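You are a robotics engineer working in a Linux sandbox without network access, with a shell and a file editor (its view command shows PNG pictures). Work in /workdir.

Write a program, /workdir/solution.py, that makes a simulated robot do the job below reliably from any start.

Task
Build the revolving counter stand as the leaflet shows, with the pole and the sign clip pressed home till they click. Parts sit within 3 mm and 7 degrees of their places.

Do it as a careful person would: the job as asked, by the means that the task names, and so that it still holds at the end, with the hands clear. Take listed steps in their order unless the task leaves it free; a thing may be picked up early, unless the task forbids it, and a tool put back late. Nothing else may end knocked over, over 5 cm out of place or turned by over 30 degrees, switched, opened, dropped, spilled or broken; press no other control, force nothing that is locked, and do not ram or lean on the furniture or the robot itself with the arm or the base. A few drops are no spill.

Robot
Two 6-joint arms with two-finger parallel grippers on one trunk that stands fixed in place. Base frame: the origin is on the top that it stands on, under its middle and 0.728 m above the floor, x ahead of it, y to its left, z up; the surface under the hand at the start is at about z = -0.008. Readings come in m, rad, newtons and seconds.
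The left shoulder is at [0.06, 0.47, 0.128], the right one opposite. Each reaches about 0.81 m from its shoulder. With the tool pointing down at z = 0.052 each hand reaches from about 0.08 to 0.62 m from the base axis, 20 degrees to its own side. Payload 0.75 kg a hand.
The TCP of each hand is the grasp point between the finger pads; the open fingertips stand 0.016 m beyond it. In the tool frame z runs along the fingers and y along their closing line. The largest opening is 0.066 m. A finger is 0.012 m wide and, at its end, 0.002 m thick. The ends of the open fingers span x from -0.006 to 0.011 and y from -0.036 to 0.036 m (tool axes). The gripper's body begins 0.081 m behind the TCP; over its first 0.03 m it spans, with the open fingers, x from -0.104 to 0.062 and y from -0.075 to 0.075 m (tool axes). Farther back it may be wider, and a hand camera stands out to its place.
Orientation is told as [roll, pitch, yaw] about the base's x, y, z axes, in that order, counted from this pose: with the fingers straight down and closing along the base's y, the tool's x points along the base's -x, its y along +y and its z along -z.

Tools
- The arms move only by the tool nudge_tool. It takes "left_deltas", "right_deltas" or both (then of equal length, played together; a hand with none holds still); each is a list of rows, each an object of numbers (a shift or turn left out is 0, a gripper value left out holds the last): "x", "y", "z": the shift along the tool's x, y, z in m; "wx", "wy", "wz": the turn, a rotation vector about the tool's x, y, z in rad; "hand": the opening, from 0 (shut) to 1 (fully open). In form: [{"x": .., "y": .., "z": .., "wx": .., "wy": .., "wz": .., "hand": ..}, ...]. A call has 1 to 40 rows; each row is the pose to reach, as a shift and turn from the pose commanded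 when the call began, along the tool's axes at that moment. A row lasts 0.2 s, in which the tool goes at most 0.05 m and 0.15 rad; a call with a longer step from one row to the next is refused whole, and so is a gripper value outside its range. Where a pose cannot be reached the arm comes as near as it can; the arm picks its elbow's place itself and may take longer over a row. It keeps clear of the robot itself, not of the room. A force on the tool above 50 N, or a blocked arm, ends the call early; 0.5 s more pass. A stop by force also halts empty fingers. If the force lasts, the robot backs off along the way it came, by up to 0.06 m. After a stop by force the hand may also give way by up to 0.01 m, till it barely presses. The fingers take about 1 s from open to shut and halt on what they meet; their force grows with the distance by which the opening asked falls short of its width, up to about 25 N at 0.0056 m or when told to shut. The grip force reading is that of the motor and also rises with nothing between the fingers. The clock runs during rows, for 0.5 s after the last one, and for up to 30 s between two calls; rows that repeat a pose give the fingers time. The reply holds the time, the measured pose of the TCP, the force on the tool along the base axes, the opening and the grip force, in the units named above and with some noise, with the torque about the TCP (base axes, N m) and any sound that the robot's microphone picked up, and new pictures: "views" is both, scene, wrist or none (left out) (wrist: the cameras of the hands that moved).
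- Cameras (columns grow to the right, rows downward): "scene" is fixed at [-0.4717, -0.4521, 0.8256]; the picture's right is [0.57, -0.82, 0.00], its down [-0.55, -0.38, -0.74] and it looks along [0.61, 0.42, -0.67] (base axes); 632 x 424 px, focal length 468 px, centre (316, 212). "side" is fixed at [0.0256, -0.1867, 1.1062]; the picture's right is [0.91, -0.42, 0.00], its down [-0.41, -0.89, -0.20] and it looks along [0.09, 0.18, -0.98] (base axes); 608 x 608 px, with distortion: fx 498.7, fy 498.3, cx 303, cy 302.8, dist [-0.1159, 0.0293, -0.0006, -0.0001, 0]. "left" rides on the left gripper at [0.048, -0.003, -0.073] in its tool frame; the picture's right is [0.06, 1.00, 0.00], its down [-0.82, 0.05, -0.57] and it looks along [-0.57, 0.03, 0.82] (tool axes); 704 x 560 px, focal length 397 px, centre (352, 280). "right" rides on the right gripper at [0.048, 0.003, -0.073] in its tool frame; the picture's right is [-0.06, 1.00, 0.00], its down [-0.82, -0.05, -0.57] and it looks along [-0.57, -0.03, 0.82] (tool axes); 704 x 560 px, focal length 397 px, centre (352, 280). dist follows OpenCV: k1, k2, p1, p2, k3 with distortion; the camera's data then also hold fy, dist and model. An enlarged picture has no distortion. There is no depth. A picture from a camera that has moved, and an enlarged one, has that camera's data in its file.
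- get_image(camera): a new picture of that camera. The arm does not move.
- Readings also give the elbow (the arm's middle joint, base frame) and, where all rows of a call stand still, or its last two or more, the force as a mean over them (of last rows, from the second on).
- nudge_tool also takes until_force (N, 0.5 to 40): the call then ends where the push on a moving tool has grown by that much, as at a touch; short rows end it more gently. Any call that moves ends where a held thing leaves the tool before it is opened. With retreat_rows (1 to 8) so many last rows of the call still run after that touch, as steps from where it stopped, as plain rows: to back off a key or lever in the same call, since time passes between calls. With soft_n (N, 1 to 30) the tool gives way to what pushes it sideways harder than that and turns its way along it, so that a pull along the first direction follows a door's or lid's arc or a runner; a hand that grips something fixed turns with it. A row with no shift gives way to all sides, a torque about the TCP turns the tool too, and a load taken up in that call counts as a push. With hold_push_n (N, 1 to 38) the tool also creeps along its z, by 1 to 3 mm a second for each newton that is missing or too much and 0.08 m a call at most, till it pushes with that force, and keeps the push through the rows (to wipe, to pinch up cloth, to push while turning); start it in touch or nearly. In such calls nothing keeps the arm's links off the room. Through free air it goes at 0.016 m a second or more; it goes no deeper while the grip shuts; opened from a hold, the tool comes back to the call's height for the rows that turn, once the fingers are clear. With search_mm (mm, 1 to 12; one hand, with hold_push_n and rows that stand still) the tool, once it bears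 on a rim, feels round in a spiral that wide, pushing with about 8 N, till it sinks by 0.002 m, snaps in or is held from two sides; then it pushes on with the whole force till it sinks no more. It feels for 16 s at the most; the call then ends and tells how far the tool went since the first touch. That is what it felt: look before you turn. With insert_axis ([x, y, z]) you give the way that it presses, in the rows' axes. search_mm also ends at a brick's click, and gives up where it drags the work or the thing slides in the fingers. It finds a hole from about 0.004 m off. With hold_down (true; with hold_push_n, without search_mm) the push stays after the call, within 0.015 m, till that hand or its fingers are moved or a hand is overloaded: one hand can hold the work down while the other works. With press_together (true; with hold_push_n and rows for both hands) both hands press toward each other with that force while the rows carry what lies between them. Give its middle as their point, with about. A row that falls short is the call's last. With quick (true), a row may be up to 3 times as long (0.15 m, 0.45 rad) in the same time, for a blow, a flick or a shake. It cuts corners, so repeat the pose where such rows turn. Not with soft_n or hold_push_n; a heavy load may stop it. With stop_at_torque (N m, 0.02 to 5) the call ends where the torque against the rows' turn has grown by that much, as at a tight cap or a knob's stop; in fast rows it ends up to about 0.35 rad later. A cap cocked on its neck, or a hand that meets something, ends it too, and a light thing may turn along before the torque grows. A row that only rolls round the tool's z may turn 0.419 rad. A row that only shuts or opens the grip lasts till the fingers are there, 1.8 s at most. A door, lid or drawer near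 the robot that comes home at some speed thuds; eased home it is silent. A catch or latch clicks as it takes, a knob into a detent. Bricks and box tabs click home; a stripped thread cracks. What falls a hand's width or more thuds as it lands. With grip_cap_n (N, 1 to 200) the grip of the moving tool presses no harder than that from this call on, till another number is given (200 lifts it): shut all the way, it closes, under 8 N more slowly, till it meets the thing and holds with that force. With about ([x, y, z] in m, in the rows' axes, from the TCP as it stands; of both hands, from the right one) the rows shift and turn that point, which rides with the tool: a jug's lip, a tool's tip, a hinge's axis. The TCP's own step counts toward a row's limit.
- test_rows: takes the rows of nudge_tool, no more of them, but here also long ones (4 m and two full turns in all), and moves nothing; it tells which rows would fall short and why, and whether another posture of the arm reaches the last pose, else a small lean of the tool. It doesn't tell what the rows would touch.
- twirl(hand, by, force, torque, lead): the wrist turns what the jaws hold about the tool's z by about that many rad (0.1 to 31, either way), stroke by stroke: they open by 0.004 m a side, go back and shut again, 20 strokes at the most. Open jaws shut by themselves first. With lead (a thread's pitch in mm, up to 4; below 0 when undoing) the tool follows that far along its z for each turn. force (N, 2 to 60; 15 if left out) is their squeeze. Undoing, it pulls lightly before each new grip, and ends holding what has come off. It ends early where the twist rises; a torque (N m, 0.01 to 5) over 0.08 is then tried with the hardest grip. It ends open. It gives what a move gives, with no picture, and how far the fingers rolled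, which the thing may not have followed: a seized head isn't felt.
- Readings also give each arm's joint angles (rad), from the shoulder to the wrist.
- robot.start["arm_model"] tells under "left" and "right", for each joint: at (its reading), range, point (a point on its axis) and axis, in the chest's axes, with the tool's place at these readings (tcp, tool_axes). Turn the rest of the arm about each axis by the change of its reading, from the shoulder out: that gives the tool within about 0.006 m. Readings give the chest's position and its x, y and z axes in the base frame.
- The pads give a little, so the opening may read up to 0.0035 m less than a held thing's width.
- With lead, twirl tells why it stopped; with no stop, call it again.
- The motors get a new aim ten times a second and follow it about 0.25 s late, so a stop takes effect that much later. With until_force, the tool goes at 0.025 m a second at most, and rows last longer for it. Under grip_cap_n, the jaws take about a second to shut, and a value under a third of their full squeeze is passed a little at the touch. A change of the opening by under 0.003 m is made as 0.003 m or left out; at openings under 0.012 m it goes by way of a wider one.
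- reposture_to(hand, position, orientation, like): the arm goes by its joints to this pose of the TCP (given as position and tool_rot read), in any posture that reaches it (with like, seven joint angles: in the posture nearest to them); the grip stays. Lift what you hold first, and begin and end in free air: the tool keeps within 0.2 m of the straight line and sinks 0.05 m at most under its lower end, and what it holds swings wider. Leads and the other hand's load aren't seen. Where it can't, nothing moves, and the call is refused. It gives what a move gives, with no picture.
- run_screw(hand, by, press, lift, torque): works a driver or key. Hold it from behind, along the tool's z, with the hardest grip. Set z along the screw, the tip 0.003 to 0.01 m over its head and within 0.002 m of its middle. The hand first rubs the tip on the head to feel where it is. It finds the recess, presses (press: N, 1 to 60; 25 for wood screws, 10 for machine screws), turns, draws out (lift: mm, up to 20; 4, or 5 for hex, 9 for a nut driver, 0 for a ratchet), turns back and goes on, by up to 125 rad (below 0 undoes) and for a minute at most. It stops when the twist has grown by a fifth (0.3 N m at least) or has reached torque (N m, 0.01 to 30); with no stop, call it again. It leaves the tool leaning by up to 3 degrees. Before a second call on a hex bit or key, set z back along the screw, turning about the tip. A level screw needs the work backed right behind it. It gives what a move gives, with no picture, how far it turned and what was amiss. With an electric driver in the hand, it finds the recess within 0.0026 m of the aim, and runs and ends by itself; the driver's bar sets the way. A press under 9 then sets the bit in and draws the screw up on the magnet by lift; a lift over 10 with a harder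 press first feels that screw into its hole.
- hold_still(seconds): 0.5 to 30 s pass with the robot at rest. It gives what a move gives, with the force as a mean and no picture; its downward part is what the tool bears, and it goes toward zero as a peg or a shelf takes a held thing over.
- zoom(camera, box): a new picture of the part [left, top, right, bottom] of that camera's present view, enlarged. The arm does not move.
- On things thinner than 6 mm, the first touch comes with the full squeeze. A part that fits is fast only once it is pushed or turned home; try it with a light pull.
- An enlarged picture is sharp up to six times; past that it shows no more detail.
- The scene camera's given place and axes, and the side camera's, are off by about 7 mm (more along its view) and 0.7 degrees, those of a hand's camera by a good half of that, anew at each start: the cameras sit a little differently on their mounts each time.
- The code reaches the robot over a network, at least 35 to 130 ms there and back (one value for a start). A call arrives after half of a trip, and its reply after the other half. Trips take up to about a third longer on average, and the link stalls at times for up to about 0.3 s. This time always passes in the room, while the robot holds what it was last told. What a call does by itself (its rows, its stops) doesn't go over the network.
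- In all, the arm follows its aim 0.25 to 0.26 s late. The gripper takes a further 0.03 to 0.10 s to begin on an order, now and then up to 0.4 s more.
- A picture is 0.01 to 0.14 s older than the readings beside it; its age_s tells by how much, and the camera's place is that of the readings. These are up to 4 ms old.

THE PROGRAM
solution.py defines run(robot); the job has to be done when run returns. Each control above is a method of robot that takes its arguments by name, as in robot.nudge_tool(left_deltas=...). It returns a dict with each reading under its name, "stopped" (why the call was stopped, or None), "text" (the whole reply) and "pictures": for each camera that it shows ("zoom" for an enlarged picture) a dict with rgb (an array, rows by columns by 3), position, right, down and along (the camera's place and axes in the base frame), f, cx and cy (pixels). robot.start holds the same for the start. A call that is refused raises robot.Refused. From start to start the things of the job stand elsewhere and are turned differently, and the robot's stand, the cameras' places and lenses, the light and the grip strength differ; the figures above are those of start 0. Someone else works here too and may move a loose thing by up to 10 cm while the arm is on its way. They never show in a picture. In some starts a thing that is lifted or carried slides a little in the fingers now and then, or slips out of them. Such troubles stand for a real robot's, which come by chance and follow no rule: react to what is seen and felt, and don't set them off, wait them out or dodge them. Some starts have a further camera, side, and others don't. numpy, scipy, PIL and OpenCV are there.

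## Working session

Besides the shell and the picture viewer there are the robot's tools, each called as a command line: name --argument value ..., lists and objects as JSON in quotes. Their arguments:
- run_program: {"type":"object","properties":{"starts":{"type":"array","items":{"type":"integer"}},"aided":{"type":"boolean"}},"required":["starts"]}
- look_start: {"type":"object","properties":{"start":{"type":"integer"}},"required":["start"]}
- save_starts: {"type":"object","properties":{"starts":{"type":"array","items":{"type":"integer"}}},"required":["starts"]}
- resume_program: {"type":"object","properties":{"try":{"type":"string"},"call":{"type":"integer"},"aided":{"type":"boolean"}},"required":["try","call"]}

Start 0 reads:
time: 0.0
left_position: [0.3142, 0.2775, 0.2845]
left_tool_rot: [0.007, 0.005, 0.002]
left_contact_force: [1.0, -0.8, 0.2]
left_wrist_torque: [0.04, 0.02, -0.01]
left_width: 0.0661
left_gripper_force: 0.0
left_joint angles: [0.649, -0.113, 0.0, 1.511, 0.0, 1.752, 0.649]
left_elbow: [0.0801, 0.4549, 0.433]
right_position: [0.3485, -0.0661, 0.2369]
right_tool_rot: [-0.014, 0.009, 0.003]
right_contact_force: [-0.7, 0.1, -0.7]
right_wrist_torque: [0.03, -0.06, -0.02]
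right_width: 0.0661
right_gripper_force: 0.1
right_joint angles: [0.951, 0.574, 0.0, 0.695, 0.0, 1.888, 0.946]
right_elbow: [0.1839, -0.2971, 0.3469]
chest position: [0.0, -0.0001, 0.1279]
chest axes: [[1.0, 0.0003, 0.0], [-0.0003, 1.0, 0.0], [0.0, 0.0, 1.0]]
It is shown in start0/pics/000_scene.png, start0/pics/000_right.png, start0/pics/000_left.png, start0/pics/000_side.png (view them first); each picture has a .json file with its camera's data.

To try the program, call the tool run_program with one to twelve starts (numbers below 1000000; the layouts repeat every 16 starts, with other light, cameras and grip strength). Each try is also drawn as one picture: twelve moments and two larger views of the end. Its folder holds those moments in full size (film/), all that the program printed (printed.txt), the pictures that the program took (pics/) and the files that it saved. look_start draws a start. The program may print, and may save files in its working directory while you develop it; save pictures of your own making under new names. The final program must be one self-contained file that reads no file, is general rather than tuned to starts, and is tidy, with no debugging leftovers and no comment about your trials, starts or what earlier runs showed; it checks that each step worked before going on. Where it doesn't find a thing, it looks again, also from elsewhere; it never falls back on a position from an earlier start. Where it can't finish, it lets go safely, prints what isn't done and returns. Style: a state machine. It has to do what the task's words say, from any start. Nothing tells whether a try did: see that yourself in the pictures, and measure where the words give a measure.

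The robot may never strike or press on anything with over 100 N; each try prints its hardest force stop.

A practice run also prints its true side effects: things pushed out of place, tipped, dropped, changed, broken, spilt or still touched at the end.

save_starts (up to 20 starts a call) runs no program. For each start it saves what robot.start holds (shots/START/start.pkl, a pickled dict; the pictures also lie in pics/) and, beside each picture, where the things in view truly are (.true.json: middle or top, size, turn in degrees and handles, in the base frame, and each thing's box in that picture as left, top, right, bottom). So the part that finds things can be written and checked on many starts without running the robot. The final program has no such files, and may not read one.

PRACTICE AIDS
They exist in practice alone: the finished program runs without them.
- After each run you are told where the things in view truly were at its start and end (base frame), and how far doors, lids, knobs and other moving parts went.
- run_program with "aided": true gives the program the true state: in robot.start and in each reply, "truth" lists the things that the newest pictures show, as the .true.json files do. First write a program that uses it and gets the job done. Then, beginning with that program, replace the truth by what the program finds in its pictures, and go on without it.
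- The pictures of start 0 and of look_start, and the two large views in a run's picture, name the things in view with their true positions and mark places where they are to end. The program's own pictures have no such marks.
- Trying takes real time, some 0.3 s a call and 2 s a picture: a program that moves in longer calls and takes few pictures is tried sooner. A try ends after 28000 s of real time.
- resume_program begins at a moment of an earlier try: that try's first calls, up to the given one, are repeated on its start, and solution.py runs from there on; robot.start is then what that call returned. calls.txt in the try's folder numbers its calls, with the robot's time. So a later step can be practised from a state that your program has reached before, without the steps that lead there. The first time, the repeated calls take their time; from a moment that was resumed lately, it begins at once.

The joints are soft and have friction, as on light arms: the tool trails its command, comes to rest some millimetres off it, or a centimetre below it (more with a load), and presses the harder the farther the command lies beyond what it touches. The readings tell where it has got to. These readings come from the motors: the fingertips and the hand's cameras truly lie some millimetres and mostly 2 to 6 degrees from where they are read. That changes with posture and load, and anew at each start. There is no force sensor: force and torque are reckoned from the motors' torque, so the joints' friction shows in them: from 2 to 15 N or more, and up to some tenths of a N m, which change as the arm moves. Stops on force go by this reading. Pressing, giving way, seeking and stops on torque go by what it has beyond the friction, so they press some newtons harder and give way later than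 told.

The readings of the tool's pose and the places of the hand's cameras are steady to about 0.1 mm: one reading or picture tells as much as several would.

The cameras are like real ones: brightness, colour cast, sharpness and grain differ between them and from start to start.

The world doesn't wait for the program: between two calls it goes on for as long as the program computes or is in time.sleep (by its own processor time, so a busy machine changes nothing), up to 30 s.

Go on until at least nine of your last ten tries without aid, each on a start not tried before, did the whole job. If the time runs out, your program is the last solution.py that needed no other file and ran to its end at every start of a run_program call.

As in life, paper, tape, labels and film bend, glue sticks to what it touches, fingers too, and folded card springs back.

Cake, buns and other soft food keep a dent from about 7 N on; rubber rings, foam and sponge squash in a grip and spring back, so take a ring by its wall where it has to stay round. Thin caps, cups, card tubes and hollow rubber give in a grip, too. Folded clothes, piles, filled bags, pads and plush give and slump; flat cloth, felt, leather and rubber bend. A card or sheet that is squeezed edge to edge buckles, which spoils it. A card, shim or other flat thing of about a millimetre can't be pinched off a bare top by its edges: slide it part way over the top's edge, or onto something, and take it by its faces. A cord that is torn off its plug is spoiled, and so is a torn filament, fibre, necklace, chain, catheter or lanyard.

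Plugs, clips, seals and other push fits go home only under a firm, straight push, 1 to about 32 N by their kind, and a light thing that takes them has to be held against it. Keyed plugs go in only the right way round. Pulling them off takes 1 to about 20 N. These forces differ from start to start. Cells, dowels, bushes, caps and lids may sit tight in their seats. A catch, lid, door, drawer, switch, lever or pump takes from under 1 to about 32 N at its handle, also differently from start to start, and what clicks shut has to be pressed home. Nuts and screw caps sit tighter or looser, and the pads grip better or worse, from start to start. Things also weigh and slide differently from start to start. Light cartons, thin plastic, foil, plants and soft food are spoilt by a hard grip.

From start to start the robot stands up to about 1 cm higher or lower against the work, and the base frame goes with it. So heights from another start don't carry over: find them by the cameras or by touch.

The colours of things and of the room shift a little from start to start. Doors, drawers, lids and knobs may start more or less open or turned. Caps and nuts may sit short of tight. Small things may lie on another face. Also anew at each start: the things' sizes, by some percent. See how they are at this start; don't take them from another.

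```bash
cd /workdir; ls -laR . | head -50; cat start0/pics/*.json; nproc; free -g; python3 -c "import cv2, numpy, scipy; print(cv2.__version__, numpy.__version__, scipy.__version__)"; pip list 2>/dev/null
```

```text
.:
total 16
drwxr-xr-x  4 agent agent 4096 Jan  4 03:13 .
drwxr-xr-x 22 root  root  4096 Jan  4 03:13 ..
drwxr-xr-x  2 agent agent 4096 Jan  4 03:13 pics
drwxr-xr-x  3 agent agent 4096 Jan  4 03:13 start0

./pics:
total 8
drwxr-xr-x 2 agent agent 4096 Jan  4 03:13 .
drwxr-xr-x 4 agent agent 4096 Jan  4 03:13 ..

./start0:
total 12
drwxr-xr-x 3 agent agent 4096 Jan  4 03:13 .
drwxr-xr-x 4 agent agent 4096 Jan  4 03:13 ..
drwxr-xr-x 2 agent agent 4096 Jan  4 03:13 pics

./start0/pics:
total 2032
drwxr-xr-x 2 agent agent   4096 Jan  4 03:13 .
drwxr-xr-x 3 agent agent   4096 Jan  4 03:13 ..
-rw-r--r-- 1 agent agent    197 Jan  1  1970 000_left.json
-rw-r--r-- 1 agent agent 497270 Jan  1  1970 000_left.png
-rw-r--r-- 1 agent agent    199 Jan  1  1970 000_right.json
-rw-r--r-- 1 agent agent 478516 Jan  1  1970 000_right.png
-rw-r--r-- 1 agent agent    199 Jan  1  1970 000_scene.json
-rw-r--r-- 1 agent agent 479899 Jan  1  1970 000_scene.png
-rw-r--r-- 1 agent agent    278 Jan  1  1970 000_side.json
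-rw-r--r-- 1 agent agent 590094 Jan  1  1970 000_side.png
{"position": [0.267, 0.2734, 0.3567], "right": [-0.0622, 0.9981, 0.0058], "down": [0.8205, 0.0477, 0.5697], "along": [0.5683, 0.0401, -0.8218], "f": 397.1, "cx": 352.0, "cy": 280.0, "age_s": 0.112}{"position": [0.3008, -0.063, 0.3109], "right": [0.0552, 0.9984, -0.0145], "down": [0.8224, -0.0373, 0.5676], "along": [0.5662, -0.0433, -0.8232], "f": 397.1, "cx": 352.0, "cy": 280.0, "age_s": 0.09}{"position": [-0.4717, -0.4521, 0.8256], "right": [0.5706, -0.8212, 0.0], "down": [-0.5531, -0.3843, -0.7391], "along": [0.607, 0.4218, -0.6735], "f": 467.8, "cx": 316.0, "cy": 212.0, "age_s": 0.114}{"position": [0.0256, -0.1867, 1.1062], "right": [0.9069, -0.4213, 0.0], "down": [-0.4127, -0.8882, -0.202], "along": [0.0851, 0.1832, -0.9794], "f": 498.7, "cx": 303.0, "cy": 302.8, "fy": 498.3, "dist": [-0.1159, 0.0293, -0.0006, -0.0001, 0], "model": "radial", "age_s": 0.094}2
               total        used        free      shared  buff/cache   available
Mem:               3           0           3           0           0           3
Swap:              0           0           0
4.12.0 2.3.5 1.16.1
```

View /workdir/start0/pics/000_scene.png

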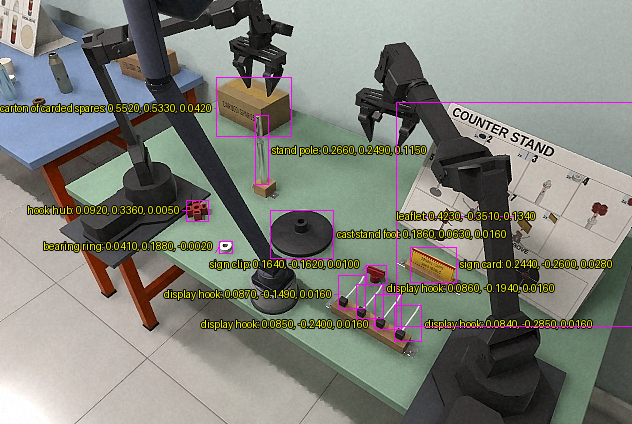

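View /workdir/start0/pics/000_side.png

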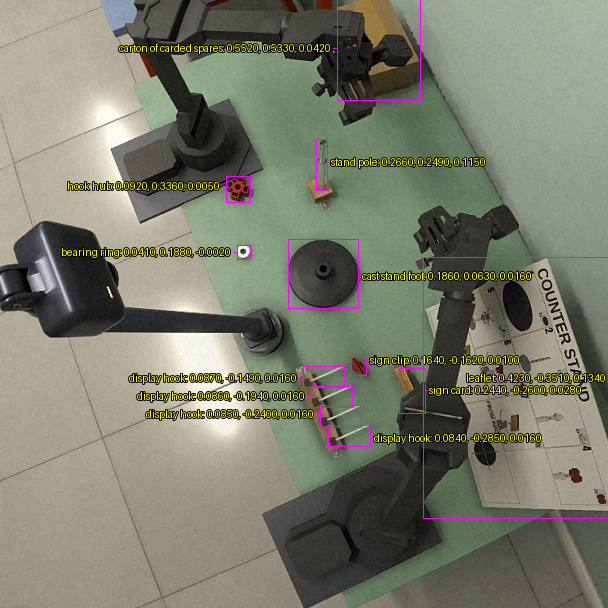

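View /workdir/start0/pics/000_left.png

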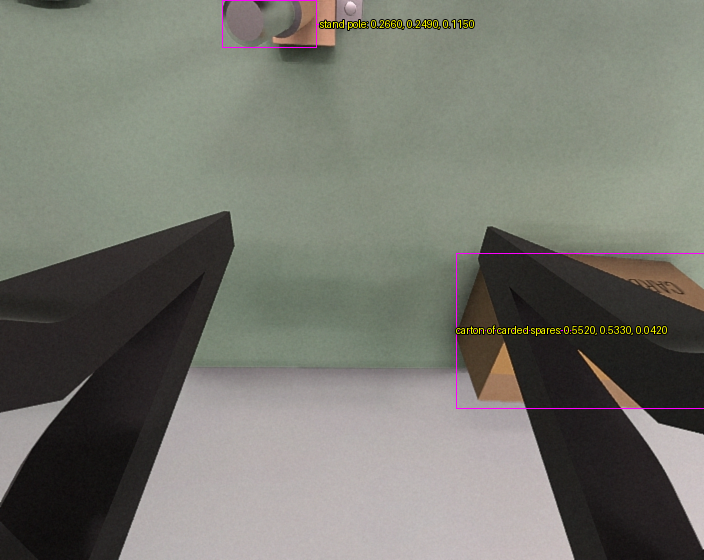

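View /workdir/start0/pics/000_right.png

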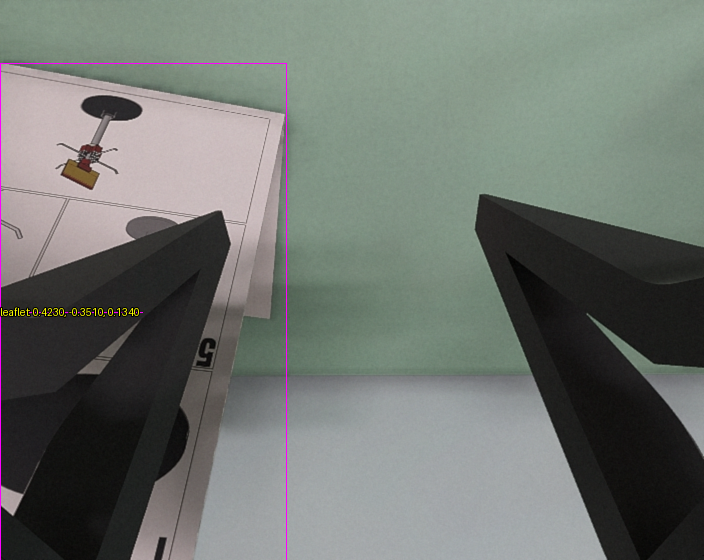

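save_starts --starts '[0,1,2,3,4,5,6,7,8,9,10,11,12,13,14,15]'

```text
shots/0: start.pkl, pics/000_scene.true.json, pics/000_right.true.json, pics/000_left.true.json, pics/000_side.true.json
shots/1: start.pkl, pics/000_scene.true.json, pics/000_right.true.json, pics/000_left.true.json, pics/000_side.true.json
shots/2: start.pkl, pics/000_scene.true.json, pics/000_right.true.json, pics/000_left.true.json, pics/000_side.true.json
shots/3: start.pkl, pics/000_scene.true.json, pics/000_right.true.json, pics/000_left.true.json, pics/000_side.true.json
shots/4: start.pkl, pics/000_scene.true.json, pics/000_right.true.json, pics/000_left.true.json, pics/000_side.true.json
shots/5: start.pkl, pics/000_scene.true.json, pics/000_right.true.json, pics/000_left.true.json, pics/000_side.true.json
shots/6: start.pkl, pics/000_scene.true.json, pics/000_right.true.json, pics/000_left.true.json, pics/000_side.true.json
shots/7: start.pkl, pics/000_scene.true.json, pics/000_right.true.json, pics/000_left.true.json, pics/000_side.true.json
shots/8: start.pkl, pics/000_scene.true.json, pics/000_right.true.json, pics/000_left.true.json, pics/000_side.true.json
shots/9: start.pkl, pics/000_scene.true.json, pics/000_right.true.json, pics/000_left.true.json, pics/000_side.true.json
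shots/10: start.pkl, pics/000_scene.true.json, pics/000_right.true.json, pics/000_left.true.json, pics/000_side.true.json
shots/11: start.pkl, pics/000_scene.true.json, pics/000_right.true.json, pics/000_left.true.json, pics/000_side.true.json
shots/12: start.pkl, pics/000_scene.true.json, pics/000_right.true.json, pics/000_left.true.json, pics/000_side.true.json
shots/13: start.pkl, pics/000_scene.true.json, pics/000_right.true.json, pics/000_left.true.json, pics/000_side.true.json
shots/14: start.pkl, pics/000_scene.true.json, pics/000_right.true.json, pics/000_left.true.json, pics/000_side.true.json
shots/15: start.pkl, pics/000_scene.true.json, pics/000_right.true.json, pics/000_left.true.json, pics/000_side.true.json
```

look_start --start 1

```text
time: 0.0
left_position: [0.4172, 0.3447, 0.243]
left_tool_rot: [0.003, 0.01, -0.002]
left_contact_force: [-0.3, -0.6, 0.0]
left_wrist_torque: [-0.03, 0.03, -0.01]
left_width: 0.0659
left_gripper_force: 0.1
left_joint angles: [0.337, 0.073, 0.0, 1.431, 0.0, 1.649, 0.335]
left_elbow: [0.137, 0.443, 0.4229]
right_position: [0.3514, -0.0491, 0.2413]
right_tool_rot: [-0.01, 0.009, 0.0]
right_contact_force: [-0.7, -0.3, 0.1]
right_wrist_torque: [0.03, 0.01, 0.02]
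right_width: 0.0659
right_gripper_force: 0.1
right_joint angles: [0.965, 0.724, 0.0, 0.408, 0.002, 2.025, 0.963]
right_elbow: [0.199, -0.27, 0.3129]
chest position: [-0.0, 0.0, 0.1279]
chest axes: [[1.0, -0.0003, 0.0], [0.0003, 1.0, 0.0], [0.0, 0.0, 1.0]]
pictures: runs/002_start1/pics/000_scene.png, runs/002_start1/pics/000_right.png, runs/002_start1/pics/000_left.png, runs/002_start1/pics/000_side.png
```

```bash
cd /workdir; for f in shots/0/pics/*.true.json; do echo $f; cat $f; echo; done; python3 -c "
import pickle
d=pickle.load(open('shots/0/start.pkl','rb'))
for k,v in d.items():
    if k=='pictures':
        for c,p in v.items(): print(c,{a:(b if a!='rgb' else b.shape) for a,b in p.items()})
    else: print(k,repr(v))
"
```

```text
shots/0/pics/000_left.true.json
{"time_s": 0.0, "things": [{"name": "cast stand foot", "centre": [0.186, 0.063, 0.016], "size": [0.16, 0.16, 0.047], "yaw": -113.0, "tilt": 0, "foot_top_z": [-0.008, 0.039]}, {"name": "bearing ring", "centre": [0.041, 0.188, -0.002], "size": [0.03, 0.03, 0.011], "yaw": -108.0, "tilt": 0, "foot_top_z": [-0.008, 0.004]}, {"name": "hook hub", "centre": [0.092, 0.336, 0.005], "size": [0.053, 0.053, 0.024], "yaw": -42.0, "tilt": 0, "foot_top_z": [-0.008, 0.017]}, {"name": "display hook", "centre": [0.087, -0.149, 0.016], "size": [0.092, 0.017, 0.036], "yaw": -1.0, "tilt": 3, "foot_top_z": [-0.004, 0.037]}, {"name": "display hook", "centre": [0.086, -0.194, 0.016], "size": [0.092, 0.017, 0.036], "yaw": -1.0, "tilt": 3, "foot_top_z": [-0.004, 0.037]}, {"name": "display hook", "centre": [0.085, -0.24, 0.016], "size": [0.092, 0.017, 0.036], "yaw": -1.0, "tilt": 3, "foot_top_z": [-0.004, 0.037]}, {"name": "display hook", "centre": [0.084, -0.285, 0.016], "size": [0.092, 0.017, 0.036], "yaw": -1.0, "tilt": 3, "foot_top_z":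 [-0.004, 0.037]}, {"name": "sign card", "centre": [0.244, -0.26, 0.028], "size": [0.104, 0.002, 0.062], "yaw": -91.0, "tilt": 3, "foot_top_z": [-0.003, 0.059]}, {"name": "stand pole", "centre": [0.266, 0.249, 0.115], "size": [0.019, 0.019, 0.235], "yaw": -91.0, "tilt": 0, "foot_top_z": [-0.003, 0.232], "box": [222, 0, 316, 47]}, {"name": "sign clip", "centre": [0.164, -0.162, 0.01], "size": [0.042, 0.024, 0.035], "yaw": -83.0, "tilt": 0, "foot_top_z": [-0.008, 0.027]}, {"name": "leaflet", "centre": [0.423, -0.351, 0.134], "size": [0.449, 0.206, 0.284], "yaw": -101.0, "tilt": 0, "foot_top_z": [-0.008, 0.276]}, {"name": "carton of carded spares", "centre": [0.552, 0.533, 0.042], "size": [0.213, 0.132, 0.1], "yaw": -95.0, "tilt": 0, "foot_top_z": [-0.008, 0.092], "box": [456, 253, 704, 408]}]}
shots/0/pics/000_right.true.json
{"time_s": 0.0, "things": [{"name": "cast stand foot", "centre": [0.186, 0.063, 0.016], "size": [0.16, 0.16, 0.047], "yaw": -113.0, "tilt": 0, "foot_top_z": [-0.008, 0.039]}, {"name": "bearing ring", "centre": [0.041, 0.188, -0.002], "size": [0.03, 0.03, 0.011], "yaw": -108.0, "tilt": 0, "foot_top_z": [-0.008, 0.004]}, {"name": "hook hub", "centre": [0.092, 0.336, 0.005], "size": [0.053, 0.053, 0.024], "yaw": -42.0, "tilt": 0, "foot_top_z": [-0.008, 0.017]}, {"name": "display hook", "centre": [0.087, -0.149, 0.016], "size": [0.092, 0.017, 0.036], "yaw": -1.0, "tilt": 3, "foot_top_z": [-0.004, 0.037]}, {"name": "display hook", "centre": [0.086, -0.194, 0.016], "size": [0.092, 0.017, 0.036], "yaw": -1.0, "tilt": 3, "foot_top_z": [-0.004, 0.037]}, {"name": "display hook", "centre": [0.085, -0.24, 0.016], "size": [0.092, 0.017, 0.036], "yaw": -1.0, "tilt": 3, "foot_top_z": [-0.004, 0.037]}, {"name": "display hook", "centre": [0.084, -0.285, 0.016], "size":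 [0.092, 0.017, 0.036], "yaw": -1.0, "tilt": 3, "foot_top_z": [-0.004, 0.037]}, {"name": "sign card", "centre": [0.244, -0.26, 0.028], "size": [0.104, 0.002, 0.062], "yaw": -91.0, "tilt": 3, "foot_top_z": [-0.003, 0.059]}, {"name": "stand pole", "centre": [0.266, 0.249, 0.115], "size": [0.019, 0.019, 0.235], "yaw": -91.0, "tilt": 0, "foot_top_z": [-0.003, 0.232]}, {"name": "sign clip", "centre": [0.164, -0.162, 0.01], "size": [0.042, 0.024, 0.035], "yaw": -83.0, "tilt": 0, "foot_top_z": [-0.008, 0.027]}, {"name": "leaflet", "centre": [0.423, -0.351, 0.134], "size": [0.449, 0.206, 0.284], "yaw": -101.0, "tilt": 0, "foot_top_z": [-0.008, 0.276], "box": [0, 63, 286, 560]}, {"name": "carton of carded spares", "centre": [0.552, 0.533, 0.042], "size": [0.213, 0.132, 0.1], "yaw": -95.0, "tilt": 0, "foot_top_z": [-0.008, 0.092]}]}
shots/0/pics/000_scene.true.json
{"time_s": 0.0, "things": [{"name": "cast stand foot", "centre": [0.186, 0.063, 0.016], "size": [0.16, 0.16, 0.047], "yaw": -113.0, "tilt": 0, "foot_top_z": [-0.008, 0.039], "box": [270, 210, 333, 258]}, {"name": "bearing ring", "centre": [0.041, 0.188, -0.002], "size": [0.03, 0.03, 0.011], "yaw": -108.0, "tilt": 0, "foot_top_z": [-0.008, 0.004], "box": [219, 241, 232, 253]}, {"name": "hook hub", "centre": [0.092, 0.336, 0.005], "size": [0.053, 0.053, 0.024], "yaw": -42.0, "tilt": 0, "foot_top_z": [-0.008, 0.017], "box": [186, 200, 208, 221]}, {"name": "display hook", "centre": [0.087, -0.149, 0.016], "size": [0.092, 0.017, 0.036], "yaw": -1.0, "tilt": 3, "foot_top_z": [-0.004, 0.037], "box": [338, 275, 365, 308]}, {"name": "display hook", "centre": [0.086, -0.194, 0.016], "size": [0.092, 0.017, 0.036], "yaw": -1.0, "tilt": 3, "foot_top_z": [-0.004, 0.037], "box": [356, 284, 383, 318]}, {"name": "display hook", "centre":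 [0.085, -0.24, 0.016], "size": [0.092, 0.017, 0.036], "yaw": -1.0, "tilt": 3, "foot_top_z": [-0.004, 0.037], "box": [375, 294, 401, 329]}, {"name": "display hook", "centre": [0.084, -0.285, 0.016], "size": [0.092, 0.017, 0.036], "yaw": -1.0, "tilt": 3, "foot_top_z": [-0.004, 0.037], "box": [394, 305, 421, 341]}, {"name": "sign card", "centre": [0.244, -0.26, 0.028], "size": [0.104, 0.002, 0.062], "yaw": -91.0, "tilt": 3, "foot_top_z": [-0.003, 0.059], "box": [410, 247, 456, 282]}, {"name": "stand pole", "centre": [0.266, 0.249, 0.115], "size": [0.019, 0.019, 0.235], "yaw": -91.0, "tilt": 0, "foot_top_z": [-0.003, 0.232], "box": [255, 115, 268, 184]}, {"name": "sign clip", "centre": [0.164, -0.162, 0.01], "size": [0.042, 0.024, 0.035], "yaw": -83.0, "tilt": 0, "foot_top_z": [-0.008, 0.027], "box": [366, 265, 386, 284]}, {"name": "leaflet", "centre": [0.423, -0.351, 0.134], "size": [0.449, 0.206, 0.284], "yaw": -101.0, "tilt": 0, "foot_top_z": [-0.008, 0.276], "box": [396, 102, 632, 326]}, {"name": "carton of carded spares", "centre": [0.552, 0.533, 0.042], "size": [0.213, 0.132, 0.1], "yaw": -95.0, "tilt": 0, "foot_top_z": [-0.008, 0.092], "box": [216, 77, 291, 136]}]}
shots/0/pics/000_side.true.json
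{"time_s": 0.0, "things": [{"name": "cast stand foot", "centre": [0.186, 0.063, 0.016], "size": [0.16, 0.16, 0.047], "yaw": -113.0, "tilt": 0, "foot_top_z": [-0.008, 0.039], "box": [288, 239, 358, 308]}, {"name": "bearing ring", "centre": [0.041, 0.188, -0.002], "size": [0.03, 0.03, 0.011], "yaw": -108.0, "tilt": 0, "foot_top_z": [-0.008, 0.004], "box": [237, 245, 250, 259]}, {"name": "hook hub", "centre": [0.092, 0.336, 0.005], "size": [0.053, 0.053, 0.024], "yaw": -42.0, "tilt": 0, "foot_top_z": [-0.008, 0.017], "box": [226, 176, 250, 202]}, {"name": "display hook", "centre": [0.087, -0.149, 0.016], "size": [0.092, 0.017, 0.036], "yaw": -1.0, "tilt": 3, "foot_top_z": [-0.004, 0.037], "box": [303, 366, 344, 387]}, {"name": "display hook", "centre": [0.086, -0.194, 0.016], "size": [0.092, 0.017, 0.036], "yaw": -1.0, "tilt": 3, "foot_top_z": [-0.004, 0.037], "box": [311, 386, 352, 407]}, {"name": "display hook", "centre": [0.085, -0.24, 0.016], "size": [0.092, 0.017, 0.036], "yaw": -1.0, "tilt": 3, "foot_top_z": [-0.004, 0.037], "box": [320, 405, 361, 427]}, {"name": "display hook", "centre": [0.084, -0.285, 0.016], "size": [0.092, 0.017, 0.036], "yaw": -1.0, "tilt": 3, "foot_top_z": [-0.004, 0.037], "box": [328, 425, 370, 446]}, {"name": "sign card", "centre": [0.244, -0.26, 0.028], "size": [0.104, 0.002, 0.062], "yaw": -91.0, "tilt": 3, "foot_top_z": [-0.003, 0.059], "box": [399, 368, 425, 413]}, {"name": "stand pole", "centre": [0.266, 0.249, 0.115], "size": [0.019, 0.019, 0.235], "yaw": -91.0, "tilt": 0, "foot_top_z": [-0.003, 0.232], "box": [316, 139, 327, 190]}, {"name": "sign clip", "centre": [0.164, -0.162, 0.01], "size": [0.042, 0.024, 0.035], "yaw": -83.0, "tilt": 0, "foot_top_z": [-0.008, 0.027], "box": [351, 357, 366, 375]}, {"name": "leaflet", "centre": [0.423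, -0.351, 0.134], "size": [0.449, 0.206, 0.284], "yaw": -101.0, "tilt": 0, "foot_top_z": [-0.008, 0.276], "box": [423, 257, 623, 518]}, {"name": "carton of carded spares", "centre": [0.552, 0.533, 0.042], "size": [0.213, 0.132, 0.1], "yaw": -95.0, "tilt": 0, "foot_top_z": [-0.008, 0.092], "box": [337, -7, 420, 100]}]}
stopped None
text 'time: 0.0\nleft_position: [0.3142, 0.2775, 0.2845]\nleft_tool_rot: [0.007, 0.005, 0.002]\nleft_contact_force: [1.0, -0.8, 0.2]\nleft_wrist_torque: [0.04, 0.02, -0.01]\nleft_width: 0.0661\nleft_gripper_force: 0.0\nleft_joint angles: [0.649, -0.113, 0.0, 1.511, 0.0, 1.752, 0.649]\nleft_elbow: [0.0801, 0.4549, 0.433]\nright_position: [0.3485, -0.0661, 0.2369]\nright_tool_rot: [-0.014, 0.009, 0.003]\nright_contact_force: [-0.7, 0.1, -0.7]\nright_wrist_torque: [0.03, -0.06, -0.02]\nright_width: 0.0661\nright_gripper_force: 0.1\nright_joint angles: [0.951, 0.574, 0.0, 0.695, 0.0, 1.888, 0.946]\nright_elbow: [0.1839, -0.2971, 0.3469]\nchest position: [0.0, -0.0001, 0.1279]\nchest axes: [[1.0, 0.0003, 0.0], [-0.0003, 1.0, 0.0], [0.0, 0.0, 1.0]]'
time 0.0
left_position [0.3142, 0.2775, 0.2845]
left_tool_rot [0.007, 0.005, 0.002]
left_contact_force [1.0, -0.8, 0.2]
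left_wrist_torque [0.04, 0.02, -0.01]
left_width 0.0661
left_gripper_force 0.0
left_joint angles [0.649, -0.113, 0.0, 1.511, 0.0, 1.752, 0.649]
left_elbow [0.0801, 0.4549, 0.433]
right_position [0.3485, -0.0661, 0.2369]
right_tool_rot [-0.014, 0.009, 0.003]
right_contact_force [-0.7, 0.1, -0.7]
right_wrist_torque [0.03, -0.06, -0.02]
right_width 0.0661
right_gripper_force 0.1
right_joint angles [0.951, 0.574, 0.0, 0.695, 0.0, 1.888, 0.946]
right_elbow [0.1839, -0.2971, 0.3469]
chest position [0.0, -0.0001, 0.1279]
chest axes [[1.0, 0.0003, 0.0], [-0.0003, 1.0, 0.0], [0.0, 0.0, 1.0]]
scene {'position': array([-0.4717, -0.4521,  0.8256]), 'right': array([ 0.5706, -0.8212,  0.    ]), 'down': array([-0.5531, -0.3843, -0.7391]), 'along': array([ 0.607 ,  0.4218, -0.6735]), 'f': 467.8, 'cx': 316.0, 'cy': 212.0, 'age_s': 0.114, 'rgb': (424, 632, 3)}
right {'position': array([ 0.3008, -0.063 ,  0.3109]), 'right': array([ 0.0552,  0.9984, -0.0145]), 'down': array([ 0.8224, -0.0373,  0.5676]), 'along': array([ 0.5662, -0.0433, -0.8232]), 'f': 397.1, 'cx': 352.0, 'cy': 280.0, 'age_s': 0.09, 'rgb': (560, 704, 3)}
left {'position': array([0.267 , 0.2734, 0.3567]), 'right': array([-0.0622,  0.9981,  0.0058]), 'down': array([0.8205, 0.0477, 0.5697]), 'along': array([ 0.5683,  0.0401, -0.8218]), 'f': 397.1, 'cx': 352.0, 'cy': 280.0, 'age_s': 0.112, 'rgb': (560, 704, 3)}
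side {'position': array([ 0.0256, -0.1867,  1.1062]), 'right': array([ 0.9069, -0.4213,  0.    ]), 'down': array([-0.4127, -0.8882, -0.202 ]), 'along': array([ 0.0851,  0.1832, -0.9794]), 'f': 498.7, 'cx': 303.0, 'cy': 302.8, 'fy': 498.3, 'dist': array([-1.159e-01,  2.930e-02, -6.000e-04, -1.000e-04,  0.000e+00]), 'model': 'radial', 'age_s': 0.094, 'rgb': (608, 608, 3)}
arm_model {'left': {'at': [0.64926, -0.11362, 0.0, 1.51215, -0.0007, 1.75214, 0.64961], 'range': [[-3.05433, 3.05433], [-1.81514, 1.22173], [0.0, 0.0], [0.03491, 3.10669], [-3.05433, 3.05433], [-1.8326, 2.19911], [-3.05433, 3.05433]], 'point': [[0.06, 0.47, -0.048], [0.06, 0.47, 0.0], [0.06, 0.47, 0.0], [0.08, 0.4548, 0.3049], [0.237, 0.3357, 0.3391], [0.3155, 0.2761, 0.3563], [0.3148, 0.2768, 0.2515]], 'axis': [[0.0, 0.0, -1.0], [0.6045, 0.7966, 0.0], [0.0, 0.0, 0.0], [0.6045, 0.7966, 0.0], [-0.7848, 0.5956, -0.1714], [0.6044, 0.7967, 0.0007], [0.0069, -0.0061, 1.0]], 'slides': [False, False, False, False, False, False, False], 'tcp': [0.3142, 0.2773, 0.1565], 'tool_axes': [[-1.0, -0.0014, 0.0061], [-0.0013, 1.0, 0.0061], [-0.0061, 0.0061, -1.0]]}, 'right': {'at': [0.95051, 0.57474, 0.0, 0.69429, 0.00017, 1.88914, 0.94667], 'range': [[-3.05433, 3.05433], [-1.81514, 1.22173], [0.0, 0.0], [0.03491, 3.10669], [-3.05433, 3.05433], [-1.8326, 2.19911], [-3.05433, 3.05433]], 'point': [[0.06, -0.47, -0.048], [0.06, -0.47, 0.0], [0.06, -0.47, 0.0], [0.1839, -0.2966, 0.2195], [0.2948, -0.1412, 0.2789], [0.3503, -0.0635, 0.3086], [0.3493, -0.0649, 0.2039]], 'axis': [[0.0, 0.0, 1.0], [-0.8137, 0.5812, 0.0], [0.0, 0.0, 0.0], [-0.8137, 0.5812, 0.0], [0.555, 0.777, 0.2972], [-0.8138, 0.5812, 0.0002], [-0.0098, -0.0134, -0.9999]], 'slides': [False, False, False, False, False, False, False], 'tcp': [0.3485, -0.0662, 0.1089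], 'tool_axes': [[-1.0, -0.0031, 0.0091], [-0.0032, 0.9999, -0.0133], [-0.009, -0.0134, -0.9999]]}}
```

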